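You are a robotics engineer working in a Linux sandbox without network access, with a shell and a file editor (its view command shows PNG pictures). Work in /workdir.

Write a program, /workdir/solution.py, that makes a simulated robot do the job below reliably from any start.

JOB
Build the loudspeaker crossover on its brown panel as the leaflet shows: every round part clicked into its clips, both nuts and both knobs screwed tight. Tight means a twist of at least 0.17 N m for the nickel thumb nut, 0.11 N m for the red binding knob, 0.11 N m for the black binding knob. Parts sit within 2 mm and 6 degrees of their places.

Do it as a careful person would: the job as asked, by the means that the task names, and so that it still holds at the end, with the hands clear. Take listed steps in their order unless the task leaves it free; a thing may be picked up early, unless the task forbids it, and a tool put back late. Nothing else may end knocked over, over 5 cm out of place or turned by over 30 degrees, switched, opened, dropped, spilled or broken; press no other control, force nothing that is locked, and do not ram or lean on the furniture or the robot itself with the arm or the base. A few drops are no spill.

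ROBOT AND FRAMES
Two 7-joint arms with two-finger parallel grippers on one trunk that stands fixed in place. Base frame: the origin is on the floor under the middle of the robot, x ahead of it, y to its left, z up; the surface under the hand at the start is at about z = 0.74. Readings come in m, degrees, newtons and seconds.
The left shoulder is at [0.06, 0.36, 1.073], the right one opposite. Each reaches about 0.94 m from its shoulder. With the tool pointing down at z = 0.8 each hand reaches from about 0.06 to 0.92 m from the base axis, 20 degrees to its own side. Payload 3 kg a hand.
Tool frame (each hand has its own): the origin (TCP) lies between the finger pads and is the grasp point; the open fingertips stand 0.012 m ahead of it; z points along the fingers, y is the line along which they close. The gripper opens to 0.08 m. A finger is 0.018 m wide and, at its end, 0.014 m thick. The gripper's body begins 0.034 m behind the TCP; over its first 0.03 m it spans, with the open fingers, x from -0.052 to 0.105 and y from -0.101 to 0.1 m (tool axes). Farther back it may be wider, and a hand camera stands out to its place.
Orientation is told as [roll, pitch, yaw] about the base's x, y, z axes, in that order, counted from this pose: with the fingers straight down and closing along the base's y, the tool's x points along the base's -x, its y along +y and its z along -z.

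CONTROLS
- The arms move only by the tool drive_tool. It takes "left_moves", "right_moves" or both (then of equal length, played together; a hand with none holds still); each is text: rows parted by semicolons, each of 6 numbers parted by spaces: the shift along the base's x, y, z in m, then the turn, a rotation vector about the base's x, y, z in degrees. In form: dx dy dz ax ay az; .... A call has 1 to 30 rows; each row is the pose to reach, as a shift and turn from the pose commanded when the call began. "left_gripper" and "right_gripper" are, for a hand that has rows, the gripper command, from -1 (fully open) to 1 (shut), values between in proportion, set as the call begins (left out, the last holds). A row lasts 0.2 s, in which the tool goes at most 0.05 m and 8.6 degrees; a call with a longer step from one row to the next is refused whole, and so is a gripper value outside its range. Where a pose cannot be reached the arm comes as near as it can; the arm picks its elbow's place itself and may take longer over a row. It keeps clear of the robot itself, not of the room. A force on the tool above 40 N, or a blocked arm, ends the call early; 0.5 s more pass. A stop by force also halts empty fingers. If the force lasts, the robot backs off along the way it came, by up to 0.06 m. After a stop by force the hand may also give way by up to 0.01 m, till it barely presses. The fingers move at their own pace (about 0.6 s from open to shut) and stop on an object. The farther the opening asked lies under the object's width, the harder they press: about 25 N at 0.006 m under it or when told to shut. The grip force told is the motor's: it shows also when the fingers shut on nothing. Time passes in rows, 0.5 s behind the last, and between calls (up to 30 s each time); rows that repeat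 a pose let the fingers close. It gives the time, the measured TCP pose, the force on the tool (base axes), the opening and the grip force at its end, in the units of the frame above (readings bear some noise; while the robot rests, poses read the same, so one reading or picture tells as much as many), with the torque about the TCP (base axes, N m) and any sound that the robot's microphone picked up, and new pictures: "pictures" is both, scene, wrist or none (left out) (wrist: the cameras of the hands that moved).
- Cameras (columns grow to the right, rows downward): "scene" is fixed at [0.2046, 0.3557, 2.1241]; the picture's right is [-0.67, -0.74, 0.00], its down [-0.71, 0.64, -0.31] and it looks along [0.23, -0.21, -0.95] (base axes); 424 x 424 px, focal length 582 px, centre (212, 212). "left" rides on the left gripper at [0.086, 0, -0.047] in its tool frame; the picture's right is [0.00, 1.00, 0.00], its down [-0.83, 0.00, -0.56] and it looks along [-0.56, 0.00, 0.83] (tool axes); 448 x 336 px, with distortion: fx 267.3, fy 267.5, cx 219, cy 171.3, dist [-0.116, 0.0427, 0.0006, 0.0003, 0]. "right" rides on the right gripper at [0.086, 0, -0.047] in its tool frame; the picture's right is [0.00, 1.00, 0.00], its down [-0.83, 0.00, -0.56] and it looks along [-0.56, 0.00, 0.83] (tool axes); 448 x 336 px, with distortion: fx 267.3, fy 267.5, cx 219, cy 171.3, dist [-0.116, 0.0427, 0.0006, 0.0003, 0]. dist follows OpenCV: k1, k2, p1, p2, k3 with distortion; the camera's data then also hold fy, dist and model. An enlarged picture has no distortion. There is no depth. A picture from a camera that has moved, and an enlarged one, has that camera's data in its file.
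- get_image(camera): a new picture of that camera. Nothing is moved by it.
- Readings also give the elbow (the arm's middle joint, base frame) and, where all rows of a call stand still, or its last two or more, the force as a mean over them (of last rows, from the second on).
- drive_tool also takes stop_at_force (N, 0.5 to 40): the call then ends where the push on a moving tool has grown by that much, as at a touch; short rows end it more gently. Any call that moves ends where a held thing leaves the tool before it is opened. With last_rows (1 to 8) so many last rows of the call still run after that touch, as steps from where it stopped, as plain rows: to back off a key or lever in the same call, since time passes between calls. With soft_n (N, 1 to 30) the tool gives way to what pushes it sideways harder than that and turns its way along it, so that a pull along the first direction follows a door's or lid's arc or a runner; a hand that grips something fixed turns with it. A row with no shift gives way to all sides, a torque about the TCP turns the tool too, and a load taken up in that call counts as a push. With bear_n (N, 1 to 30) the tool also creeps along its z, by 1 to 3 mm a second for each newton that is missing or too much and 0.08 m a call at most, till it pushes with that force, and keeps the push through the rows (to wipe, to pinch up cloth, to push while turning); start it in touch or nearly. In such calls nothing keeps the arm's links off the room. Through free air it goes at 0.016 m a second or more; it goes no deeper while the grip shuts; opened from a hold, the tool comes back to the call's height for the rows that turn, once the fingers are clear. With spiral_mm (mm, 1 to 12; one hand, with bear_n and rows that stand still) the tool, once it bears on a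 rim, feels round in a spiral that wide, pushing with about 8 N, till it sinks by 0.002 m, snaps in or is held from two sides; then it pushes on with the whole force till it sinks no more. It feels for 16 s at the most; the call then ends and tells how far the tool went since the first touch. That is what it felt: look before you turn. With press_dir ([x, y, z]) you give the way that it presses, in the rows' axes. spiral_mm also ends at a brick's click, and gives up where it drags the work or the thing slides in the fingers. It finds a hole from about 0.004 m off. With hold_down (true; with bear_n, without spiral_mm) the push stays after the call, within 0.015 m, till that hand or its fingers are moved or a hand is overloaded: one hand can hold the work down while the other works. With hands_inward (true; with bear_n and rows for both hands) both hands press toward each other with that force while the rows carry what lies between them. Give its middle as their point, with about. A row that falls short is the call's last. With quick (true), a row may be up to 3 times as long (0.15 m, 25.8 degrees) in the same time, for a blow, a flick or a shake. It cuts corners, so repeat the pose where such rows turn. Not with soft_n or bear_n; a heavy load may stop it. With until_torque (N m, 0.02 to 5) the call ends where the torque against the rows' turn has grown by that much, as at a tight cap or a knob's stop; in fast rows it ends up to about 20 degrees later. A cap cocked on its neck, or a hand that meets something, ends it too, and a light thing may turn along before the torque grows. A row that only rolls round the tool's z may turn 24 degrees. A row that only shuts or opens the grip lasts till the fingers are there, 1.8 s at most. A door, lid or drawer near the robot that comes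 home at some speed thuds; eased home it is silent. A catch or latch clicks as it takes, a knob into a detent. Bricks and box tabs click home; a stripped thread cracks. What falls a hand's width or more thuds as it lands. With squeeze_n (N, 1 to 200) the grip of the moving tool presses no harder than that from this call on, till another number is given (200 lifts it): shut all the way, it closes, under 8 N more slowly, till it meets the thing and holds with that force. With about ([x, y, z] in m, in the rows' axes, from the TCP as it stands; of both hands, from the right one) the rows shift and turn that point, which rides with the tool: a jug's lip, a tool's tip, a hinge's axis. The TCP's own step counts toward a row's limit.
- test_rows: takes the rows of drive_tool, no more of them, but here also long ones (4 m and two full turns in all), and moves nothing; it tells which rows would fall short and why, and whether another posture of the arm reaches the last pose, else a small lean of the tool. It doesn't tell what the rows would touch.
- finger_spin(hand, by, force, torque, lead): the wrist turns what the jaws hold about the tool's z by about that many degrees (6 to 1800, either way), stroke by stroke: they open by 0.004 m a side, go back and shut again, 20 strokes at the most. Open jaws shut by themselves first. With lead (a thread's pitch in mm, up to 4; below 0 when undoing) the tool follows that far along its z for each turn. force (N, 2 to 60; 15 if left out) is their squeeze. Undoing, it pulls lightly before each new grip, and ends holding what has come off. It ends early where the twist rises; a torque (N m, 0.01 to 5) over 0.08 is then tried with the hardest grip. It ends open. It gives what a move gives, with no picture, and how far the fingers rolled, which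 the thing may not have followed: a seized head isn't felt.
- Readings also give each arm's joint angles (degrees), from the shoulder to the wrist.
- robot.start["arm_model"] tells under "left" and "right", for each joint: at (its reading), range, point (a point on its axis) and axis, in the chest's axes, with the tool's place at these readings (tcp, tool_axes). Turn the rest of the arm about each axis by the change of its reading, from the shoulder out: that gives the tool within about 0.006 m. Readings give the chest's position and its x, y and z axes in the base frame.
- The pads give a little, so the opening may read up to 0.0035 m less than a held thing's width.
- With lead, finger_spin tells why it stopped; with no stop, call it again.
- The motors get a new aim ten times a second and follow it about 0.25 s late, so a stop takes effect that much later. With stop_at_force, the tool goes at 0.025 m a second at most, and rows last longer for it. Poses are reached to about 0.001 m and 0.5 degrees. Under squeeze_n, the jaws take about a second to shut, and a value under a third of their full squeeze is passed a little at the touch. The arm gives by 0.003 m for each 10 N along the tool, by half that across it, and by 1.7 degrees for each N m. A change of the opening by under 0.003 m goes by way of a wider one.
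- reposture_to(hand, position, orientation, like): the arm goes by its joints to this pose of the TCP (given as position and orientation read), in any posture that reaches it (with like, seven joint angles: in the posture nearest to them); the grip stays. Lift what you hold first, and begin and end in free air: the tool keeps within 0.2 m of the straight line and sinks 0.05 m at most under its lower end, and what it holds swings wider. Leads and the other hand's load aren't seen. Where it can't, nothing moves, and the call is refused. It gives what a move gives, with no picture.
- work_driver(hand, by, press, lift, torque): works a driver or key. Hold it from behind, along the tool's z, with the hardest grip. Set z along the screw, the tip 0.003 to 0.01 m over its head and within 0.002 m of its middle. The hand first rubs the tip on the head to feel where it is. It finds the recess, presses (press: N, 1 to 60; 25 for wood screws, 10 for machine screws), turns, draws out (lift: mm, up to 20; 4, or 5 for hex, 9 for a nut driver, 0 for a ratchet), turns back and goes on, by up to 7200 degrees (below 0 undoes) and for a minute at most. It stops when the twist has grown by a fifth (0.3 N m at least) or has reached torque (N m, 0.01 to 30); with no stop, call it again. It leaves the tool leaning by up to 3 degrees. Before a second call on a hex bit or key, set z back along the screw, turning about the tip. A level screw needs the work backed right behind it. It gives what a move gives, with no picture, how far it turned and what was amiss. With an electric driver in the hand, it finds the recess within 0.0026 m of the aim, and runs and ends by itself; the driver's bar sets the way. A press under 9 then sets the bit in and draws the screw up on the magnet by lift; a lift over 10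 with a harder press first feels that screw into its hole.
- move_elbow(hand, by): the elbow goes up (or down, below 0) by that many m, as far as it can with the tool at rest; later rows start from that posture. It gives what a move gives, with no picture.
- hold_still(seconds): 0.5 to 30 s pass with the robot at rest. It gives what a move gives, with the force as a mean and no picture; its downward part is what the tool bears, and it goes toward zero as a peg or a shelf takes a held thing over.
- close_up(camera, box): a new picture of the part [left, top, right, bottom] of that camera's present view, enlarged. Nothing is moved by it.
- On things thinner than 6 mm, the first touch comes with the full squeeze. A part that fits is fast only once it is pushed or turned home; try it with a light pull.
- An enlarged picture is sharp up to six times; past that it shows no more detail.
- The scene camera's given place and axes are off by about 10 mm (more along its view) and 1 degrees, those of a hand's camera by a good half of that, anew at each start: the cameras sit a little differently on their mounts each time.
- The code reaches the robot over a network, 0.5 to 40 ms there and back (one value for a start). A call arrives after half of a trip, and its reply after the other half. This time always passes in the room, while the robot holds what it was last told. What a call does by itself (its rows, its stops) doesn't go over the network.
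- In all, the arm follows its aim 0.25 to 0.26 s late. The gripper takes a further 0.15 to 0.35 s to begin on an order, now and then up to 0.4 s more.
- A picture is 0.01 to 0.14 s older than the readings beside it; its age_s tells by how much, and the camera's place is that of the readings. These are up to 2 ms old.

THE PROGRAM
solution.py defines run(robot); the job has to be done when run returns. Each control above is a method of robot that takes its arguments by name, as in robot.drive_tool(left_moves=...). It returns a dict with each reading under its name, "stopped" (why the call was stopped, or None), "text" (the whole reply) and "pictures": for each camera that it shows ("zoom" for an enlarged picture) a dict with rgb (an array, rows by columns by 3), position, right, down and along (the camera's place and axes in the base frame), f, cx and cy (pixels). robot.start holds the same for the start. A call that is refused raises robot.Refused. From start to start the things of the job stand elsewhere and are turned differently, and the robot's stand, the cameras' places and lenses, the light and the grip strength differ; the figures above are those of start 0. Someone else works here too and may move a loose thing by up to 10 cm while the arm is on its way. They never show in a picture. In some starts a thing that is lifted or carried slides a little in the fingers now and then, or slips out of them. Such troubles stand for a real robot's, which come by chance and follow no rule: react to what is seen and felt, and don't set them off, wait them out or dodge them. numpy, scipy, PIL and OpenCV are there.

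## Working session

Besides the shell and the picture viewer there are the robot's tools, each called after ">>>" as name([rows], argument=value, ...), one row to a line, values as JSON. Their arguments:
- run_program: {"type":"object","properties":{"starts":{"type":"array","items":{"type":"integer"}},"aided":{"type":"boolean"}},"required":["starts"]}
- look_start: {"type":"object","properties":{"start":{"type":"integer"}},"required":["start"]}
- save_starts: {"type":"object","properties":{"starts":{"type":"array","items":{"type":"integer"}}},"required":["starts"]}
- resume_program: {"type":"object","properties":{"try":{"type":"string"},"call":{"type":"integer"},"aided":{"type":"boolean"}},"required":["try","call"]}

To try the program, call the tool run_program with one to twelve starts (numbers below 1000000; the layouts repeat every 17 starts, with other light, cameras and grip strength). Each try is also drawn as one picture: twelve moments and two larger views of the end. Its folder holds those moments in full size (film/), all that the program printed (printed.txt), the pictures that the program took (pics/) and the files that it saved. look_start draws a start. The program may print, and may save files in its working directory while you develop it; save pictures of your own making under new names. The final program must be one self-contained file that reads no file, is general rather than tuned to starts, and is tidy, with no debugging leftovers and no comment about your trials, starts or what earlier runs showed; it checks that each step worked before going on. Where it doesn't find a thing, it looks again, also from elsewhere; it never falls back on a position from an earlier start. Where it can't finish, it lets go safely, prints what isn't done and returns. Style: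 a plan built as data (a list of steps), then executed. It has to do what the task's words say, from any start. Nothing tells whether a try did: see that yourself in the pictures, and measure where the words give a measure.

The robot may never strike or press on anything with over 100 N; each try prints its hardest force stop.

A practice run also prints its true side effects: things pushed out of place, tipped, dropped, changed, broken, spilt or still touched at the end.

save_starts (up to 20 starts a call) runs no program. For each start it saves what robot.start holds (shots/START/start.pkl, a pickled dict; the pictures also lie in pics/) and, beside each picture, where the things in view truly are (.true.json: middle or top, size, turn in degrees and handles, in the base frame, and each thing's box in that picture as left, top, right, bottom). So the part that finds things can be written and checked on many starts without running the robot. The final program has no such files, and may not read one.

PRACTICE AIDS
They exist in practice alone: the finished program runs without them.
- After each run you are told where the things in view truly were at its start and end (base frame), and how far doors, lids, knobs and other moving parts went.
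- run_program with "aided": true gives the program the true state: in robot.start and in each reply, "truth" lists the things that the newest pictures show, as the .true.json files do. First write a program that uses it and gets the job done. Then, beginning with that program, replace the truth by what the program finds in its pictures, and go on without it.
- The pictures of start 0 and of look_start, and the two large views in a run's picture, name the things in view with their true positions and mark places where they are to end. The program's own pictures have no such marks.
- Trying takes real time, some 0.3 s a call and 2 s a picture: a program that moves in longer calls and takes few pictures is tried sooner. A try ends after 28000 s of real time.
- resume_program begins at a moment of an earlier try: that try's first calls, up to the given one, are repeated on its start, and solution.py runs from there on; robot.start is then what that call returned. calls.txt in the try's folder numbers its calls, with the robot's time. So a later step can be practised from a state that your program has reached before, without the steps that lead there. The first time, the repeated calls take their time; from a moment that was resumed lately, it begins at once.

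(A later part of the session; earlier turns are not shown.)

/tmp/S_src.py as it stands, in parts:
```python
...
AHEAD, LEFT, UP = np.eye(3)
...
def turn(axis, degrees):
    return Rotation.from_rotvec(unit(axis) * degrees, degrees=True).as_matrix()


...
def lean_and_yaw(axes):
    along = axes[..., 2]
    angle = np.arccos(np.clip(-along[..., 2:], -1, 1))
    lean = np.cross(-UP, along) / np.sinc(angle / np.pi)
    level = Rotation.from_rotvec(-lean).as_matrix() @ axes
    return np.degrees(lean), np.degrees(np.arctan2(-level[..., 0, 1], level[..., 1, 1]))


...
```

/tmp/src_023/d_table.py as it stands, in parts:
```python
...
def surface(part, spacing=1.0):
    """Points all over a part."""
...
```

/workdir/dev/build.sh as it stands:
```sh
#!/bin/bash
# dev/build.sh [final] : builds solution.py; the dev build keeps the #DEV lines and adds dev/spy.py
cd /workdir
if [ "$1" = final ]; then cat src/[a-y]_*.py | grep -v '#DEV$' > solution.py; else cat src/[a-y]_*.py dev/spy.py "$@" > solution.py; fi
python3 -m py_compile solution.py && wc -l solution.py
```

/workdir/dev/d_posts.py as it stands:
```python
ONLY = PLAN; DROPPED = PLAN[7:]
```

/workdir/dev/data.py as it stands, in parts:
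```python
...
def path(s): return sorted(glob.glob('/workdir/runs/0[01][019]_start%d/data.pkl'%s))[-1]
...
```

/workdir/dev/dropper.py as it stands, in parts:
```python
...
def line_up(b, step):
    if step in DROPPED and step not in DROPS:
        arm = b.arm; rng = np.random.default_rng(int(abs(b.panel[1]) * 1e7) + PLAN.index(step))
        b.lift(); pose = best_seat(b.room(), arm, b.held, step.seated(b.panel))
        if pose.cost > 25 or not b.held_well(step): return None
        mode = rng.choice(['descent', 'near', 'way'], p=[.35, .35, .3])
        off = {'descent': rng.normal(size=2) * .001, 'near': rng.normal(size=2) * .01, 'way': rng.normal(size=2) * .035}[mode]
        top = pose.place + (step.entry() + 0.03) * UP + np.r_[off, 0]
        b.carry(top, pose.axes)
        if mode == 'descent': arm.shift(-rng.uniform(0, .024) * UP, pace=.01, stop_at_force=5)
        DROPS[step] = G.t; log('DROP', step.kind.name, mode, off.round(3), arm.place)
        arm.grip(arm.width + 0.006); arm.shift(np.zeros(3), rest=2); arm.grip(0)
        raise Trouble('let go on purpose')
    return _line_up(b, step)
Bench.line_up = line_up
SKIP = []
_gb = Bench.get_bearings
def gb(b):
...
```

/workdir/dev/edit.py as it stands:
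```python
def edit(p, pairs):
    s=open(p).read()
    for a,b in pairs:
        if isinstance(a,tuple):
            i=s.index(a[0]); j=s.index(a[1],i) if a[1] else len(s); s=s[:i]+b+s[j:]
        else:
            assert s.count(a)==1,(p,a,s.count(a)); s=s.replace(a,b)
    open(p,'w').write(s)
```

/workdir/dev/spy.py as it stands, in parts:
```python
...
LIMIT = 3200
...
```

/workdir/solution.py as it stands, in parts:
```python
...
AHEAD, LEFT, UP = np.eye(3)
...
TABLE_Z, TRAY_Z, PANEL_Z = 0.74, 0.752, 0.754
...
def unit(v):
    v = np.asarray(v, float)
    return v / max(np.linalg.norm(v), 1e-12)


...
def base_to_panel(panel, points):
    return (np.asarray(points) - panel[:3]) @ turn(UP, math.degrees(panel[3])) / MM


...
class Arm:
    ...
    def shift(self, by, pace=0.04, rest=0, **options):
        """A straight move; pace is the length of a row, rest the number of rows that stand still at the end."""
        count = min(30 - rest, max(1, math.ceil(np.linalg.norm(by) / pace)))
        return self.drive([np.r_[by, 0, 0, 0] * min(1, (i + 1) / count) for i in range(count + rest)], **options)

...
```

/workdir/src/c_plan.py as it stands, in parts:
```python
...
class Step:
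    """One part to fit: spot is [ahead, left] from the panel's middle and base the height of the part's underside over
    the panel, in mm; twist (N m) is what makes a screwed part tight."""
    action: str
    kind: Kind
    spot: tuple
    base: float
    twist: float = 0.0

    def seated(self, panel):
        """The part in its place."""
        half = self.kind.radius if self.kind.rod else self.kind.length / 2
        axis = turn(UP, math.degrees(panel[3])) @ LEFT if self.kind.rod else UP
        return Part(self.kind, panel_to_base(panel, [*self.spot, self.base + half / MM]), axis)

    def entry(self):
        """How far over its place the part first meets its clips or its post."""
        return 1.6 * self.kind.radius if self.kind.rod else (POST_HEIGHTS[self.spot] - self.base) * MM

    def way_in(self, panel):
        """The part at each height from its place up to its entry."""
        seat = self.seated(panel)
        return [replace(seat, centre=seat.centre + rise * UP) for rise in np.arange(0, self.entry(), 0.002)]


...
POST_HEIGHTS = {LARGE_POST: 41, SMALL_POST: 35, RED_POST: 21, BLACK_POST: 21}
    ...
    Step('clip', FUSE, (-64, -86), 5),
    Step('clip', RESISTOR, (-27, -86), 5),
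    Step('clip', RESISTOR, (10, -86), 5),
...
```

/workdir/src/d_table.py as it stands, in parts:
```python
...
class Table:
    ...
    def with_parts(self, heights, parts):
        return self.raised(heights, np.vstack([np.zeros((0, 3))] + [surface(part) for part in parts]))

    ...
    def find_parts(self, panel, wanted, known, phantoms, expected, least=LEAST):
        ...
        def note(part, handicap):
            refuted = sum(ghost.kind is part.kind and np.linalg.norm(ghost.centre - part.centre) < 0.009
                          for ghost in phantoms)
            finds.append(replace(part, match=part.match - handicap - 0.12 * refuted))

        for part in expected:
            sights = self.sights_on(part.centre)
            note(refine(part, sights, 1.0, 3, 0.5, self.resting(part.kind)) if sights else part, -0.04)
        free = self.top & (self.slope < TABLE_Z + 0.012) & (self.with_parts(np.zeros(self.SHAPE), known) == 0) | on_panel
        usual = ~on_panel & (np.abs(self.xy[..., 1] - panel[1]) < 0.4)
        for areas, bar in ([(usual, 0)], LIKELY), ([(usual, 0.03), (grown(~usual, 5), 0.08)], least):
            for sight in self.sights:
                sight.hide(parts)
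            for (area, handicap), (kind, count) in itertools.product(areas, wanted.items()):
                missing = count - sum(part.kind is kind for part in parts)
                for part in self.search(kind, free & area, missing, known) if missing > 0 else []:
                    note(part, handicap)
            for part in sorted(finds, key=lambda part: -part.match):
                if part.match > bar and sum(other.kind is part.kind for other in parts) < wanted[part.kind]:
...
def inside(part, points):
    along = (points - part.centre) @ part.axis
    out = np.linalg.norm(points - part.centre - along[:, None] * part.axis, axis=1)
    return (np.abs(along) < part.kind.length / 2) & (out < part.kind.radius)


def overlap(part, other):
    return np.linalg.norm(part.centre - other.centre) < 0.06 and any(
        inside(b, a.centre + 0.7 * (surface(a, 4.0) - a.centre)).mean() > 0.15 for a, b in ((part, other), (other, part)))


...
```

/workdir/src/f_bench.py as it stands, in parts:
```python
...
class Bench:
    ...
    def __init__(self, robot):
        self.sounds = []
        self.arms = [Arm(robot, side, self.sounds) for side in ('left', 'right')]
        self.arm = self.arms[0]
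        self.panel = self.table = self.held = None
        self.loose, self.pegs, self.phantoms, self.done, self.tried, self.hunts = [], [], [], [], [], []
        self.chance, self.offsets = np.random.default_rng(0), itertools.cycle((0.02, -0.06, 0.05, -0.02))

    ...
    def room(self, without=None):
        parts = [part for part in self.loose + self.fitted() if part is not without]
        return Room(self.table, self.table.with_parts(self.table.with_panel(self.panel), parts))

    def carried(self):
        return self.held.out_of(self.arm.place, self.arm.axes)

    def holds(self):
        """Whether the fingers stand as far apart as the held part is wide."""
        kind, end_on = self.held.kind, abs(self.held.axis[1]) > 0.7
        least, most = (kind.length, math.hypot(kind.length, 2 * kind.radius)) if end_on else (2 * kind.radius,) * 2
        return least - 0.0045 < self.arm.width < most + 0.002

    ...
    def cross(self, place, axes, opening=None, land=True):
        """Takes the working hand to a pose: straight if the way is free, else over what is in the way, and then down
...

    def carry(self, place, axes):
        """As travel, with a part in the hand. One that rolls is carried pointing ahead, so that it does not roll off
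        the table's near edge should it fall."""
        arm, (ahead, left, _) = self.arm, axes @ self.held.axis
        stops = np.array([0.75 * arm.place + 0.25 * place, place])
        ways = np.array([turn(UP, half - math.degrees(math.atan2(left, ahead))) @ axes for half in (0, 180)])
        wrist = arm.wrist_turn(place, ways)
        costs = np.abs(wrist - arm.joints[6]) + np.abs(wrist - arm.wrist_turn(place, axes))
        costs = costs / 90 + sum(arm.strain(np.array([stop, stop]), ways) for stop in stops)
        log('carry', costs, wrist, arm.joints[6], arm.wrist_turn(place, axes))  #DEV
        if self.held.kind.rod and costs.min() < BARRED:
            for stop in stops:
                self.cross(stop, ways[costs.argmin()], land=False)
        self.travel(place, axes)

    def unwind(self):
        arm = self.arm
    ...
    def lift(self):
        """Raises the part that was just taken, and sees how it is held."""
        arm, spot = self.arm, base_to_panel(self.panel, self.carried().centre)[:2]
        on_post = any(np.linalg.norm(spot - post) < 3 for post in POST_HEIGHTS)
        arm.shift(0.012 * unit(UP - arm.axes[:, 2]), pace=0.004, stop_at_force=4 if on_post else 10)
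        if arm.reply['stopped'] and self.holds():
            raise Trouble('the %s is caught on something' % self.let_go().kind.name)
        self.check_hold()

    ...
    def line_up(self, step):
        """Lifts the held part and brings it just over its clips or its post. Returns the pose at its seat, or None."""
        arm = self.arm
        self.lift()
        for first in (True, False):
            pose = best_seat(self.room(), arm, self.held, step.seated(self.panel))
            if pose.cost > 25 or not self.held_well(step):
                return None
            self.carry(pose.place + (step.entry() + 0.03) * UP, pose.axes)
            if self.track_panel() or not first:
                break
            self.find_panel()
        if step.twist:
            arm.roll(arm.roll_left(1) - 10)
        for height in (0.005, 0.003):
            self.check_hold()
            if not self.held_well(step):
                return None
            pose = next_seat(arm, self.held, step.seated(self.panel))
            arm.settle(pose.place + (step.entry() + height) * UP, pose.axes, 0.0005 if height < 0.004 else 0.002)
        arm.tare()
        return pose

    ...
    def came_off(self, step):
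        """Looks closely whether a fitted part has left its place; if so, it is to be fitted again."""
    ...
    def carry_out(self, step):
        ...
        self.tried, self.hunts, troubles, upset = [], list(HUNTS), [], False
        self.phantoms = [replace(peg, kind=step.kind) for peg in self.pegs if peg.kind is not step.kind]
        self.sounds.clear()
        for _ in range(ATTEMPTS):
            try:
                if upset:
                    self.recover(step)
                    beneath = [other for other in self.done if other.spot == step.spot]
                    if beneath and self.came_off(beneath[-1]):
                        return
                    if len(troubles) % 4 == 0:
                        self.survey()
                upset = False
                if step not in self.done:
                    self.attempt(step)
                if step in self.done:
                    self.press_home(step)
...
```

```bash
cd /workdir; python3 - <<'E'
import sys; sys.path.insert(0,'dev')
from edit import edit
edit('dev/dropper.py',[
("""        off = {'descent'""","""        if step.kind.rod and TURNED: mode = 'turn'; pose.axes = turn(UP, rng.uniform(25, 90) * np.sign(-lean_and_yaw(pose.axes)[1])) @ pose.axes
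        off = {'turn': np.zeros(2), 'descent'"""),
("SKIP = []\n","SKIP = []; LIMIT = 5000\n")])
E
echo "ONLY = PLAN; DROPPED = [PLAN[1], PLAN[2], PLAN[4]] + PLAN[7:]; TURNED = True" > dev/d_posts.py; dev/build.sh dev/d_posts.py dev/dropper.py
```

```text
2276 solution.py
```

>>> run_program(starts=[103,111,113,110], aided=true)

```text
start 103: the program ran to its end; ended at 3324 s after 3332 calls; force stops 0; side effects: none; picture: runs/037_start103/film.png
truly, at the start (base frame, m): large air coil middle [0.673, -0.197, 0.765], turned -151.0 degrees; clamp disc middle [0.607, -0.113, 0.762], turned -90.0 degrees; small air coil middle [0.743, -0.105, 0.75], turned 13.0 degrees; clamp disc middle [0.607, -0.201, 0.762], turned -90.0 degrees; red post collar middle [0.359, -0.087, 0.744], turned 0.0 degrees; black post collar middle [0.381, 0.139, 0.744], turned 171.0 degrees; green power resistor middle [0.41, 0.321, 0.747], turned 7.0 degrees; blue film capacitor middle [0.699, 0.127, 0.748], turned 30.0 degrees; white speaker fuse middle [0.725, 0.192, 0.747], turned -36.0 degrees; yellow film capacitor middle [0.593, 0.449, 0.753], turned 93.0 degrees; red tweeter capacitor middle [0.737, 0.319, 0.756], turned 169.0 degrees; green power resistor middle [0.663, 0.274, 0.759], turned -90.0 degrees; iron-cored coil middle [0.728, 0.387, 0.752], turned 91.0 degrees; nickel thumb nut middle [0.522, -0.264, 0.747], turned -165.0 degrees; nickel thumb nut middle [0.465, -0.237, 0.75], turned -35.0 degrees; red binding knob middle [0.746, -0.015, 0.749], turned -60.0 degrees
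truly, at the end (base frame, m): large air coil middle [0.605, 0.176, 0.767], turned 103.0 degrees; clamp disc middle [0.606, 0.175, 0.782], turned 91.0 degrees; small air coil middle [0.608, 0.096, 0.764], turned -46.0 degrees; clamp disc middle [0.576, 0.122, 0.77], turned -15.0 degrees; black post collar middle [0.613, -0.019, 0.758], turned -136.0 degrees; green power resistor middle [0.53, 0.003, 0.761], turned -18.0 degrees; blue film capacitor middle [0.501, 0.088, 0.767], turned 89.0 degrees; white speaker fuse middle [0.494, 0.002, 0.766], turned -91.0 degrees; yellow film capacitor middle [0.545, 0.174, 0.772], turned 89.0 degrees; red tweeter capacitor middle [0.549, 0.087, 0.769], turned 89.0 degrees; green power resistor middle [0.4, -0.03, 0.747], turned -180.0 degrees; iron-cored coil middle [0.498, 0.175, 0.771], turned -91.0 degrees; nickel thumb nut middle [0.606, 0.175, 0.792], turned -79.0 degrees; nickel thumb nut middle [0.465, -0.237, 0.75], turned -35.0 degrees; red binding knob middle [0.614, 0.027, 0.771], turned -71.0 degrees; black binding knob middle [0.614, -0.019, 0.771], turned -6.0 degrees
FAILED green power resistor the fingers met something beside the green power resistor
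FAILED clamp disc the clamp disc is not where it was seen

start 111: the program ran to its end; ended at 4333 s after 4447 calls; force stops 0; side effects: none; picture: runs/037_start111/film.png
truly, at the start (base frame, m): large air coil middle [0.725, -0.22, 0.762], turned -101.0 degrees; clamp disc middle [0.607, -0.263, 0.762], turned -90.0 degrees; small air coil middle [0.461, -0.406, 0.75], turned 136.0 degrees; clamp disc middle [0.607, -0.351, 0.762], turned -90.0 degrees; red post collar middle [0.728, -0.021, 0.744], turned -119.0 degrees; black post collar middle [0.717, -0.41, 0.744], turned 1.0 degrees; green power resistor middle [0.774, 0.26, 0.747], turned 125.0 degrees; blue film capacitor middle [0.414, -0.001, 0.748], turned 74.0 degrees; white speaker fuse middle [0.457, 0.167, 0.747], turned -78.0 degrees; yellow film capacitor middle [0.458, 0.266, 0.759], turned 169.0 degrees; red tweeter capacitor middle [0.608, 0.175, 0.762], turned 68.0 degrees; green power resistor middle [0.775, 0.113, 0.747], turned 90.0 degrees; iron-cored coil middle [0.616, 0.281, 0.752], turned -179.0 degrees; nickel thumb nut middle [0.427, -0.337, 0.747], turned -28.0 degrees; nickel thumb nut middle [0.692, -0.068, 0.747], turned 35.0 degrees; red binding knob middle [0.743, -0.325, 0.749], turned -22.0 degrees
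truly, at the end (base frame, m): large air coil middle [0.606, 0.025, 0.767], turned -108.0 degrees; clamp disc middle [0.606, 0.025, 0.782], turned -172.0 degrees; small air coil middle [0.607, -0.055, 0.764], turned 76.0 degrees; clamp disc middle [0.608, -0.055, 0.776], turned -84.0 degrees; red post collar middle [0.612, -0.123, 0.758], turned 121.0 degrees; black post collar middle [0.61, -0.169, 0.758], turned 41.0 degrees; green power resistor middle [0.524, -0.148, 0.761], turned 154.0 degrees; blue film capacitor middle [0.5, -0.061, 0.767], turned 89.0 degrees; white speaker fuse middle [0.491, -0.145, 0.766], turned 89.0 degrees; yellow film capacitor middle [0.545, 0.025, 0.772], turned 89.0 degrees; red tweeter capacitor middle [0.548, -0.062, 0.769], turned -91.0 degrees; green power resistor middle [0.401, -0.178, 0.747], turned 1.0 degrees; iron-cored coil middle [0.498, 0.026, 0.771], turned -91.0 degrees; nickel thumb nut middle [0.658, 0.016, 0.753], turned 162.0 degrees; red binding knob middle [0.612, -0.123, 0.776], turned -38.0 degrees; black binding knob middle [0.585, -0.111, 0.763], turned -98.0 degrees
FAILED green power resistor the fingers met something beside the green power resistor
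FAILED black binding knob the black binding knob is not where it was seen
FAILED red post collar the fingers met something beside the red post collar
FAILED nickel thumb nut the nickel thumb nut is not where it was seen

start 113: the program ran to its end; ended at 4064 s after 3975 calls; force stops 0; side effects: none; picture: runs/037_start113/film.png
truly, at the start (base frame, m): large air coil middle [0.805, -0.261, 0.753], turned -8.0 degrees; clamp disc middle [0.657, -0.113, 0.762], turned -90.0 degrees; small air coil middle [0.588, -0.094, 0.762], turned 3.0 degrees; clamp disc middle [0.657, -0.201, 0.762], turned -90.0 degrees; red post collar middle [0.47, -0.133, 0.744], turned 168.0 degrees; black post collar middle [0.456, 0.091, 0.744], turned -12.0 degrees; green power resistor middle [0.533, 0.449, 0.747], turned 66.0 degrees; blue film capacitor middle [0.682, 0.458, 0.748], turned 112.0 degrees; white speaker fuse middle [0.498, 0.199, 0.747], turned 103.0 degrees; yellow film capacitor middle [0.749, -0.029, 0.753], turned -34.0 degrees; red tweeter capacitor middle [0.742, 0.209, 0.75], turned -111.0 degrees; green power resistor middle [0.624, 0.412, 0.759], turned 158.0 degrees; iron-cored coil middle [0.735, 0.327, 0.764], turned 28.0 degrees; nickel thumb nut middle [0.649, -0.263, 0.747], turned -95.0 degrees; nickel thumb nut middle [0.642, -0.073, 0.759], turned 90.0 degrees; red binding knob middle [0.822, -0.144, 0.749], turned 161.0 degrees
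truly, at the end (base frame, m): large air coil middle [0.656, 0.178, 0.767], turned -103.0 degrees; clamp disc middle [0.656, 0.177, 0.782], turned 27.0 degrees; small air coil middle [0.659, 0.098, 0.764], turned 14.0 degrees; clamp disc middle [0.659, 0.098, 0.776], turned -59.0 degrees; black post collar middle [0.652, -0.009, 0.758], turned -137.0 degrees; yellow film capacitor middle [0.595, 0.177, 0.772], turned -91.0 degrees; red tweeter capacitor middle [0.599, 0.09, 0.769], turned -91.0 degrees; iron-cored coil middle [0.548, 0.177, 0.771], turned -91.0 degrees; nickel thumb nut middle [0.656, 0.178, 0.792], turned -110.0 degrees; nickel thumb nut middle [0.622, 0.166, 0.766], turned 97.0 degrees; red binding knob middle [0.665, 0.03, 0.771], turned 154.0 degrees; black binding knob middle [0.594, -0.259, 0.749], turned -7.0 degrees; brass thumb nut middle [0.553, 0.513, 0.759], turned -90.0 degrees; brass thumb nut middle [0.553, 0.567, 0.759], turned -90.0 degrees; brass thumb nut middle [0.607, 0.513, 0.759], turned -90.0 degrees; brass thumb nut middle [0.607, 0.567, 0.759], turned -90.0 degrees
FAILED green power resistor the fingers met something beside the green power resistor
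FAILED black post collar the black post collar is not where it was seen
FAILED nickel thumb nut the fingers met something beside the nickel thumb nut

start 110: the program ran to its end; ended at 3735 s after 3623 calls; force stops 0; side effects: none; picture: runs/037_start110/film.png
truly, at the start (base frame, m): large air coil middle [0.465, -0.151, 0.753], turned -177.0 degrees; clamp disc middle [0.654, -0.131, 0.762], turned -91.0 degrees; small air coil middle [0.711, -0.112, 0.762], turned 177.0 degrees; clamp disc middle [0.652, -0.219, 0.762], turned -91.0 degrees; red post collar middle [0.766, 0.066, 0.744], turned -45.0 degrees; black post collar middle [0.718, -0.177, 0.756], turned 30.0 degrees; green power resistor middle [0.827, 0.369, 0.747], turned -82.0 degrees; blue film capacitor middle [0.58, 0.381, 0.76], turned -85.0 degrees; white speaker fuse middle [0.679, 0.447, 0.747], turned 159.0 degrees; yellow film capacitor middle [0.456, 0.218, 0.753], turned 96.0 degrees; red tweeter capacitor middle [0.727, 0.205, 0.75], turned -115.0 degrees; green power resistor middle [0.501, 0.415, 0.747], turned 69.0 degrees; iron-cored coil middle [0.74, 0.128, 0.752], turned -133.0 degrees; nickel thumb nut middle [0.816, -0.189, 0.747], turned 118.0 degrees; nickel thumb nut middle [0.47, 0.078, 0.747], turned 172.0 degrees; red binding knob middle [0.798, -0.253, 0.749], turned 76.0 degrees
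truly, at the end (base frame, m): large air coil middle [0.655, 0.177, 0.767], turned -81.0 degrees; clamp disc middle [0.655, 0.177, 0.782], turned -10.0 degrees; small air coil middle [0.659, 0.097, 0.764], turned -33.0 degrees; clamp disc middle [0.658, 0.097, 0.776], turned -50.0 degrees; red post collar middle [0.664, 0.029, 0.758], turned 10.0 degrees; black post collar middle [0.664, -0.017, 0.758], turned 6.0 degrees; green power resistor middle [0.59, -0.002, 0.761], turned -2.0 degrees; blue film capacitor middle [0.551, 0.089, 0.767], turned -90.0 degrees; yellow film capacitor middle [0.594, 0.175, 0.772], turned 90.0 degrees; red tweeter capacitor middle [0.599, 0.089, 0.769], turned 90.0 degrees; iron-cored coil middle [0.547, 0.175, 0.771], turned -90.0 degrees; nickel thumb nut middle [0.655, 0.177, 0.792], turned -59.0 degrees; nickel thumb nut middle [0.649, 0.137, 0.761], turned 176.0 degrees; red binding knob middle [0.664, 0.029, 0.771], turned -83.0 degrees; black binding knob middle [0.664, -0.017, 0.771], turned -115.0 degrees; brass thumb nut middle [0.553, 0.513, 0.759], turned -90.0 degrees
FAILED green power resistor the fingers met something beside the green power resistor
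FAILED nickel thumb nut the left arm was stopped on its way
```

```bash
cd /workdir; for s in 103 111 113 110; do echo == $s; awk '/DROP/{d=1; m=""; for(i=3;i<=NF;i++){ if($i ~ /^(turn|descent|near|way)$/){m=$i;break}}; split($1,a,"/"); printf "%s %s %s: ", a[1], $3 $4, m} d&&/ grasp /{printf "[%s] ", $5} d&&/ look /{for(i=1;i<=NF;i++) if($i=="moved") printf "m%s ", $(i-1)} d&&/ rest /{printf "REST "} d&&/ found /{printf "SURV "} d&&/down True/{printf "MET "} d&&/RECOVERED|FAILED/{print $2; d=0}' runs/037_start$s/log.txt | sed -E 's/(.{150}).*(FAILED|RECOVERED)/\1 .. \2/'; done
```

```text
== 103
291 greenpower turn: [83.5] m0.72 MET [88.8] m0.58 MET [84.4] m0.75 MET SURV [90.5] m0.71 MET [90.1] m0.75 MET [95.0] m0.72 [95.4] m0.75 MET [93.6] m0 .. FAILED
1097 redtweeter turn: [31.2] m0.79 REST [2.0] m0.82 m0.75 RECOVERED
1365 blackpost descent: [3.7] m0.68 m0.65 RECOVERED
1466 redpost way: [4.8] m0.9 m0.74 RECOVERED
1569 blackbinding way: m0.67 [4.1] m0.83 m0.79 RECOVERED
1735 redbinding descent: m0.68 [4.1] m0.76 m0.76 RECOVERED
1869 largeair descent: [1.8] m0.86 m0.85 RECOVERED
1950 smallair near: [37.4] m0.71 MET [44.6] m0.62 MET [49.1] m0.8 MET SURV [58.2] m0.68 MET [58.8] m0.67 MET [62.0] m0.7 MET [60.2] m0.69 [56.2] m0.69 .. RECOVERED
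2301 clampdisc way: m0.84 [21.5] m0.82 [18.3] m0.85 [23.4] m0.85 m0.88 RECOVERED
2414 clampdisc way: m0.9 [19.9] m0.19 m0.86 SURV [25.1] m0.17 m0.9 SURV [26.9] m0.09 m0.9 SURV [25.2] m0.42 m0.89 [26.2] m0.46 m0.9 [21.2] m0.44 m0.9  .. FAILED
3192 nickelthumb near: m0.76 [2.6] m0.83 m0.89 RECOVERED
== 111
356 greenpower turn: [79.3] m0.67 MET [81.8] m0.74 MET SURV [86.2] m0.75 MET [89.9] m0.71 MET [90.4] m0.66 MET [91.9] m0.67 MET SURV SURV SURV SURV [1 .. FAILED
1177 redtweeter turn: [17.6] m0.78 REST [2.0] m0.8 m0.76 RECOVERED
1462 blackpost descent: [69.2] m0.41 [4.0] m0.69 m0.59 RECOVERED
1593 redpost way: [21.3] m0.65 MET [25.7] m0.82 MET [31.3] m0.78 MET SURV [30.3] m0.66 [26.1] m0.8 MET [28.9] m0.7 REST [4.7] m0.89 m0.74 RECOVERED
1905 blackbinding way: m0.62 SURV SURV [26.5] m0.29 m0.63 SURV [24.6] m0.48 FAILED
2361 redbinding way: m0.68 SURV [59.5] m0.73 MET m0.69 [69.0] m0.66 MET m0.66 [76.1] m0.64 REST [4.1] m0.83 m0.64 RECOVERED
3385 largeair descent: [1.2] m0.9 m0.89 RECOVERED
3462 smallair descent: [1.2] m0.91 m0.91 RECOVERED
3542 clampdisc descent: m0.79 [8.1] m0.8 m0.8 RECOVERED
3621 clampdisc descent: m0.72 [7.6] m0.85 m0.83 RECOVERED
3702 nickelthumb near: m0.85 SURV [4.7] m0.91 m0.88 RECOVERED
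== 113
344 greenpower turn: [77.9] m0.56 SURV SURV [79.6] m0.72 MET SURV [80.1] m0.76 MET [81.8] m0.74 MET [82.2] m0.57 MET [86.3] m0.73 [87.4] m0.7 MET SURV .. FAILED
1145 redtweeter turn: [15.9] m0.66 REST [2.1] m0.8 m0.74 RECOVERED
1424 blackpost near: [3.8] m0.57 SURV [24.6] m0.16 SURV [62.1] m0.47 SURV SURV [24.7] m0.62 [77.3] m0.52 FAILED
2046 redpost way: [4.8] m0.9 REST [11.5] m0.88 m0.76 RECOVERED
2209 redbinding descent: m0.68 [4.1] m0.76 m0.76 RECOVERED
2384 largeair descent: [1.3] m0.76 m0.77 RECOVERED
2458 smallair descent: [1.2] m0.81 m0.76 RECOVERED
2533 clampdisc near: m0.8 [31.3] m0.73 m0.86 RECOVERED
2639 clampdisc way: m0.89 [19.5] m0.83 m0.86 RECOVERED
2745 nickelthumb way: m0.83 [4.6] m0.41 m0.83 SURV [12.6] m0.5 m0.86 SURV [14.5] m0.87 REST [3.0] m0.92 m0.88 RECOVERED
== 110
300 greenpower turn: [68.9] m0.6 MET [74.9] m0.73 MET [73.8] m0.64 [79.4] m0.73 MET SURV SURV SURV [80.5] m0.67 MET [63.9] m0.59 MET [80.2] m0.7 MET [ .. FAILED
1116 redtweeter turn: [20.7] m0.67 REST [1.9] m0.77 m0.76 RECOVERED
1358 blackpost near: [4.2] m0.72 m0.51 RECOVERED
1462 redpost near: [4.9] m0.75 m0.78 RECOVERED
1594 blackbinding near: m0.52 SURV [29.5] m0.45 m0.61 SURV [26.2] m0.2 m0.51 SURV [4.4] m0.68 m0.76 RECOVERED
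2170 redbinding near: m0.61 [25.5] m0.7 REST [4.1] m0.75 m0.69 RECOVERED
2353 largeair way: [4.8] m0.81 MET m0.86 RECOVERED
2463 smallair near: [5.4] m0.88 m0.92 RECOVERED
2575 clampdisc near: m0.81 [7.7] m0.81 m0.8 RECOVERED
2655 clampdisc near: m0.84 [34.6] m0.86 [41.5] m0.64 REST [8.1] m0.81 m0.76 RECOVERED
2793 nickelthumb near: m0.82 [56.7] m0.46 m0.78 SURV [15.7] m0.82 REST [3.0] m0.91 m0.87 RECOVERED
```

```bash
cd /workdir; awk -F/ '$1+0>=2361 && $1+0<=3000' runs/037_start111/log.txt | grep -vE "carry|track|unwind|elbow|tray" | sed -E 's/ +/ /g; s/array//g' | cut -c1-170 | sed -n 14,52p
```

```text
2531/2389 came off? 0.69052064 [-0.1375 0.5446 0.1404]
2531/2389 grasp right cost 69.0 [ 0.5851 -0.0604 0.774 ] [22. -1. 0.] 61.0 held [ 8.4 -0. 9.4]
2537/2396 look red binding knob 0.66 moved [-0.4 -0.6 0.5] [-0.44 -0.9 -0.01] TRUE err [-0.3 -0.2 0.1] tilt 90
2543/2404 stop: stopped in row 2 (right hand): the force on the tool changed by as much as was asked; the commanded pose now lies on the row's line, as far along as t
2543/2404 down True [-0.4 -0.4 -2.1] [-0.7 0.2 0.7]
2543/2404 TROUBLE the fingers met something beside the red binding knob 
2550/2410 look red post collar 0.66 moved [-0.6 0.4 0.7] [ 0.01 0.01 -1. ] TRUE err [-0.6 0.1 0.7] tilt 0
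2550/2410 came off? 0.6606139 [-0.6467 0.3941 0.7067]
2550/2410 grasp left cost 76.1 [ 0.5838 -0.0624 0.7743] [31. -5. 0.] -119.0 held [-8.3 -0. 8.5]
2558/2423 look red binding knob 0.64 moved [0.5 0.3 0.2] [-0.47 -0.88 -0.03] TRUE err [0.2 0.1 0.3] tilt 90
2563/2431 down False [ 0.7 0.1 -0.9] [ 4.4 -1.4 4.3]
2567/2435 hold 0.52 [-7.5 0.1 8. ] skew -64.9 was [-8.2 0. 7.3] w 0.017 TRUE err [0.1 0.3 0.1] tilt 89
2567/2435 rest 15.3 [ 0.3722 -0.1082 0.7552] [-26. 15. 0.] -120.0
2573/2443 hold 0.52 [-6.1 0.4 7.6] skew -56.7 was [-7.5 0.1 8. ] w 0.0169 TRUE err [1.2 0.7 0.4] tilt 29
2575/2447 stop: stopped in row 7 (left hand): the force on the tool changed by as much as was asked; the commanded pose now lies on the row's line, as far along as th
2577/2450 grasp left cost 4.1 [ 0.3676 -0.1145 0.7563] [ 0. -0. 0.] -120.0 held [0. 0. 7.]
2583/2455 look red binding knob 0.83 moved [ 1.5 3.4 -0. ] [-0.01 -0.01 1. ] TRUE err [ 0.1 -0.1 0.3] tilt 0
2588/2461 down False [-0.6 0.8 0.3] [0.8 0.2 0.4]
2592/2465 hold 0.71 [-2.1 0. 7.4] skew 0.6 was [ 0.5 -0. 6.9] w 0.017 TRUE err [-0.9 -2.4 -1. ] tilt 1
2602/2473 hold 0.7 [-1.7 0.2 7.7] skew 0.6 was [-2.1 0. 7.4] w 0.017 TRUE err [ 0.9 2.2 -1.4] tilt 2
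2605/2475 hold 0.66 [-1.6 0.1 7.2] skew 0.5 was [-1.7 0.2 7.7] w 0.017 TRUE err [ 0.7 1.9 -0.7] tilt 2
2619/2491 start [0.6 0.2 5.1] [-1.02 1.77 6.56] TRUE [0.613, -0.122, 0.777] yaw 158.0 tilt 0
2621/2494 first stroke -176 True [ 0.1 -0.2 5.4] [1.6 0.8 1.2] TRUE [0.613, -0.122, 0.776] yaw -32.0 tilt 0
2633/2507 TROUBLE the left arm falls short of its aim 
2643/2518 look red post collar 0.64 moved [ 1.5 -0.1 19.8] [-0.66 -0.29 0.69] TRUE err [ 1.6 0.9 19.8] tilt 0
2643/2518 came off? 0.6397064 [ 1.4896 -0.083 19.761 ]
2643/2518 RECOVERED red binding knob 284
2643/2518 STEP red post collar (56, -60)
2643/2518 grasp left cost 18.7 [ 0.6094 -0.1241 0.7861] [ 18. -42. 0.] -176.0 held [-2. 0. 10.1]
2652/2528 look red post collar 0.55 moved [ -0.5 3. -13.5] [-0.06 -0.32 0.94] TRUE err [1. 3.9 6.2] tilt 0
2673/2542 TRUTH [([0.613, -0.122, 0.758], 0)]
2673/2542 search red post collar [ 0.6146 -0.1211 0.7778] []
2673/2542 TROUBLE the red post collar is not where it was seen 
2787/2610 found 8 of 8 []
2787/2610 grasp right cost 12.7 [ 0.611 -0.1226 0.7751] [ 8. -2. 0.] -6.0 held [-0. 0. 10.1]
2794/2648 look red post collar 0.63 moved [ 1.3 -0.5 -0.8] [ 0.55 0.18 -0.81] TRUE err [-0.3 0.3 6.3] tilt 0
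2794/2648 grasp left cost 19.6 [ 0.6079 -0.1232 0.7731] [ 9. -29. 0.] -162.0 held [ 0. 0. 10.1]
2804/2663 look red post collar 0.72 moved [ 0.1 -0.4 -3.5] [ 0.52 0.1 -0.85] TRUE err [-0.2 -0.1 2.8] tilt 0
2810/2670 down False [-0. 0.1 0.7] [-0.2 0.3 0.3]
```

```bash
cd /workdir; awk '$1+0>=2619 && $1+0<=2636' runs/037_start111/moves.txt | sed -E 's/ +/ /g' | cut -c1-300; grep -c "falls short" runs/0[23]*/log.txt | grep -v ":0"
```

```text
2620 2493.5 l 13 [ 0. 0. -0.0008 0. 0. -284.5 ] {'until_torque': 0.1} -> [0.6128, -0.1228, 0.7836] [-0.5, 0.7, -120.4] [1.6, 0.8, 1.2] 0.02 0.017 28.9 [52.2, 56.4, -14.7, 76.2, 15.3, 49.9, -86.7] [0.2642, 0.1314, 1.1805] stopped in row 11 (left hand): the torque grew by the amount asked; th []
2622 2494.6 l 3 [0.0002 0.0001 0.0004 0. 0. 0. ] {} -> [0.6128, -0.1228, 0.7837] [-0.3, 0.7, -120.4] [-1.4, 0.8, 1.8] 0.0 0.017 28.6 [52.2, 56.4, -14.7, 76.4, 15.3, 49.6, -86.7] [0.2647, 0.1302, 1.1824] None []
2623 2495.9 l 4 [0. 0. 0.0006 0. 0. 0. ] {} -> [0.6128, -0.1228, 0.7837] [-0.4, 0.7, -120.4] [-2.5, 1.5, 1.7] -0.02 0.017 28.6 [52.2, 56.4, -14.7, 76.3, 15.3, 49.8, -86.6] [0.2648, 0.1319, 1.1796] None []
2624 2497.2 l 4 [0. 0. 0.0006 0. 0. 0. ] {} -> [0.6128, -0.1228, 0.7837] [-0.4, 0.8, -120.4] [-4.0, 1.1, -1.4] 0.01 0.017 28.3 [52.2, 56.4, -14.7, 76.3, 15.2, 49.8, -86.6] [0.2648, 0.1319, 1.1796] None []
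2625 2498.5 l 4 [0. 0. 0.0006 0. 0. 0. ] {} -> [0.6128, -0.1228, 0.7837] [-0.4, 0.8, -120.4] [-2.8, 1.8, -3.4] 0.0 0.017 28.7 [52.2, 56.4, -14.7, 76.3, 15.2, 49.8, -86.6] [0.2648, 0.1319, 1.1796] None []
2626 2499.3 l 1 [-0. -0. -0.0012 0. 0. 0. ] {} -> [0.6128, -0.1228, 0.7837] [-0.4, 0.7, -120.4] [-4.7, 2.6, -0.6] 0.02 0.017 29.1 [52.1, 56.4, -14.7, 76.3, 15.2, 49.8, -86.6] [0.2648, 0.1319, 1.1796] None []
2627 2500.6 l 1 [0. 0. 0. 0. 0. 0.] {'left_gripper': 0.35} -> [0.6129, -0.1228, 0.7838] [-0.3, 0.7, -120.4] [0.0, -0.2, 0.4] -0.01 0.0261 0.2 [52.2, 56.3, -14.7, 76.5, 15.2, 49.5, -86.6] [0.2637, 0.1276, 1.1793] None []
2628 2503.1 l 9 [ 0. 0. -0. 0. 0. 191.6] {} -> [0.6137, -0.1227, 0.7843] [-0.3, 1.0, 71.4] [-0.2, 1.0, -0.1] -0.02 0.0261 0.0 [70.5, 65.2, -42.5, 75.2, 48.0, 57.0, 90.3] [0.2145, 0.0836, 1.1506] None []
2629 2503.8 l 1 [-0.0006 0.0016 -0.0053 1.0434 -0. 0. ] {} -> [0.614, -0.1208, 0.7831] [-0.1, -0.1, 71.2] [1.5, -0.2, 6.7] -0.07 0.0258 0.0 [70.5, 65.6, -42.8, 74.8, 47.0, 57.5, 90.8] [0.2165, 0.0874, 1.1469] None []
2630 2504.5 l 1 [-0.0009 -0. -0.0041 -0. 0. 0. ] {} -> [0.6138, -0.1211, 0.7829] [0.0, -0.1, 71.1] [1.2, 1.4, 12.7] -0.03 0.026 0.1 [70.4, 65.7, -42.8, 74.6, 46.9, 57.7, 90.8] [0.2186, 0.085, 1.1464] None []
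2631 2505.2 l 1 [-0.0007 0. -0.0039 -0. 0. 0. ] {} -> [0.6137, -0.1212, 0.7828] [0.1, -0.1, 71.1] [1.9, 2.9, 18.0] -0.06 0.026 0.1 [70.3, 65.7, -42.7, 74.4, 46.8, 57.8, 90.9] [0.2186, 0.085, 1.1464] None []
2632 2505.9 l 1 [-0.0006 0. -0.0038 -0. -0. 0. ] {} -> [0.6133, -0.1213, 0.7828] [0.2, -0.1, 71.1] [2.9, 1.6, 24.5] -0.09 0.0259 0.1 [70.3, 65.7, -42.6, 74.4, 46.8, 57.8, 90.9] [0.2186, 0.085, 1.1464] None []
2633 2506.6 l 1 [-0. 0. -0.0038 -0. -0. 0. ] {} -> [0.6135, -0.1217, 0.7826] [0.4, -0.1, 71.1] [0.0, 2.0, 30.3] -0.05 0.0262 0.3 [70.0, 65.8, -42.5, 74.0, 46.7, 58.2, 91.0] [0.2185, 0.0841, 1.1487] None []
2634 2507.9 l 1 [0. 0. 0. 0. 0. 0.] {'left_gripper': 1.0} -> [0.6131, -0.1218, 0.7833] [0.5, -0.1, 71.2] [-3.3, 4.8, 34.6] 0.0 0.0169 28.8 [70.0, 65.8, -42.5, 73.9, 46.6, 58.4, 91.2] [0.2185, 0.0841, 1.1487] None []
2635 2510.2 l 1 [0. 0. 0. 0. 0. 0.] {'left_gripper': 0.39} -> [0.6136, -0.1215, 0.7835] [1.0, -0.1, 71.3] [0.2, -0.5, 1.4] 0.01 0.0236 0.0 [69.7, 65.7, -42.3, 73.6, 46.2, 58.9, 91.4] [0.2217, 0.0851, 1.1488] None []
2636 2511.3 l 3 [ 0.0006 -0.0003 0.035 0. 0. 0. ] {} -> [0.6117, -0.1202, 0.7973] [0.0, -0.2, 71.3] [-0.2, -0.2, -1.0] -0.01 0.0236 0.1 [71.0, 63.5, -42.8, 76.3, 45.7, 57.8, 91.2] [0.2119, 0.0869, 1.1589] None []
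runs/023_start34/log.txt:7
runs/037_start111/log.txt:1
```

```bash
cd /workdir; cat > /tmp/e3.py <<'E'
import sys; sys.path.insert(0,'dev')
from edit import edit
edit('src/f_bench.py',[
("""    def carry(self, place, axes):
        \"\"\"As travel, with a part in the hand. One that rolls is carried pointing ahead, so that it does not roll off
        the table's near edge should it fall.\"\"\"
""","""    def carry(self, place, axes, aside=0.0):
        \"\"\"As travel, with a part in the hand. One that rolls is carried pointing ahead, so that it does not roll off
        the table's near edge should it fall; it is turned to its last heading aside, that far left of the place.\"\"\"
"""),
("stops = np.array([0.75 * arm.place + 0.25 * place, place])","stops = np.array([0.75 * arm.place + 0.25 * place, place + aside * LEFT])"),
("""                self.cross(stop, ways[costs.argmin()], land=False)
""","""                self.cross(stop, ways[costs.argmin()], land=False)
            if aside:
                self.cross(stops[-1], axes, land=False)
"""),
("(step.entry() + 0.03) * UP, pose.axes)","(step.entry() + 0.03) * UP, pose.axes, step.aside)"),
("""        arm, spot = self.arm, base_to_panel(self.panel, self.carried().centre)[:2]
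        on_post = any(np.linalg.norm(spot - post) < 3 for post in POST_HEIGHTS)
        arm.shift(0.012 * unit(UP - arm.axes[:, 2]), pace=0.004, stop_at_force=4 if on_post else 10)
""","""        arm = self.arm
        arm.shift(0.012 * unit(UP - arm.axes[:, 2]), pace=0.004, stop_at_force=4 if self.on_post(self.carried()) else 10)
"""),
("""    def holds(self):
""","""    def on_post(self, part):
        spot = base_to_panel(self.panel, part.centre)[:2]
        return any(np.linalg.norm(spot - post) < 3 for post in POST_HEIGHTS)

    def holds(self):
"""),
("if beneath and self.came_off(beneath[-1]):","if beneath and not any(map(self.on_post, self.loose)) and self.came_off(beneath[-1]):"),
])
edit('src/c_plan.py',[
("""    the panel, in mm; twist (N m) is what makes a screwed part tight.\"\"\"""",
"""    the panel, in mm; twist (N m) is what makes a screwed part tight. Aside (m) keeps a part from being turned over
    clips between which, fallen crosswise, it would leave the fingers no room.\"\"\""""),
("    twist: float = 0.0\n","    twist: float = 0.0\n    aside: float = 0.0\n"),
("RESISTOR, (-27, -86), 5)","RESISTOR, (-27, -86), 5, aside=0.08)"),
])
E
python3 /tmp/e3.py; dev/build.sh final; python3 dev/lint.py; awk 'length>120{print FILENAME": "FNR": "length}' solution.py; grep -n "log(\|trace(\|keep(\|DEV\|open(\|pickle\|truth" solution.py
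```

```text
2125 solution.py
long 1236 121 free = self.top & (self.slope < TABLE_Z + 0.012) & (self.with_parts(np
long 1270 122 inside(b, a.centre + 0.7 * (surface(a, 4.0) - a.centre)).mean() > 0.15
long 1828 121 arm.shift(0.012 * unit(UP - arm.axes[:, 2]), pace=0.004, stop_at_force
solution.py: 1236: 121
solution.py: 1270: 122
solution.py: 1828: 121
182:    r, g, b = np.moveaxis(np.log(np.asarray(rgb, np.float32) + 8), -1, 0)
807:        blur = 1.5 ** max(0, round(math.log(blur, 1.5)))
```

```bash
cd /workdir; cat > /tmp/e4.py <<'E'
import sys; sys.path.insert(0,'dev')
from edit import edit
edit('src/f_bench.py',[
("""        arm = self.arm
        arm.shift(0.012 * unit(UP - arm.axes[:, 2]), pace=0.004, stop_at_force=4 if self.on_post(self.carried()) else 10)
""","""        arm, force = self.arm, 4 if self.on_post(self.carried()) else 10
        arm.shift(0.012 * unit(UP - arm.axes[:, 2]), pace=0.004, stop_at_force=force)
""")])
edit('src/d_table.py',[
("""        free = self.top & (self.slope < TABLE_Z + 0.012) & (self.with_parts(np.zeros(self.SHAPE), known) == 0) | on_panel
""","""        free = self.top & (self.slope < TABLE_Z + 0.012) & (self.with_parts(np.zeros(self.SHAPE), known) == 0)
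        free |= on_panel
"""),
("""    return np.linalg.norm(part.centre - other.centre) < 0.06 and any(
        inside(b, a.centre + 0.7 * (surface(a, 4.0) - a.centre)).mean() > 0.15 for a, b in ((part, other), (other, part)))
""","""    near = np.linalg.norm(part.centre - other.centre) < 0.06
    return near and any(inside(b, a.centre + 0.7 * (surface(a, 4.0) - a.centre)).mean() > 0.15
                        for a, b in ((part, other), (other, part)))
""")])
edit('src/c_plan.py',[("aside=0.08)","aside=0.085)")])
E
python3 /tmp/e4.py; dev/build.sh final; python3 dev/lint.py; cp -r src /tmp/src_038; cp solution.py /tmp/solution_038.py; md5sum solution.py
du -sh runs; df -h /workdir | tail -1; free -m | head -2
```

```text
2127 solution.py
67c36c33c3be254e182b64d49757a4be  solution.py
11G	runs
/dev/vda        252G   13G   69G  16% /
               total        used        free      shared  buff/cache   available
Mem:            3984         412        3530          13         306        3572
```

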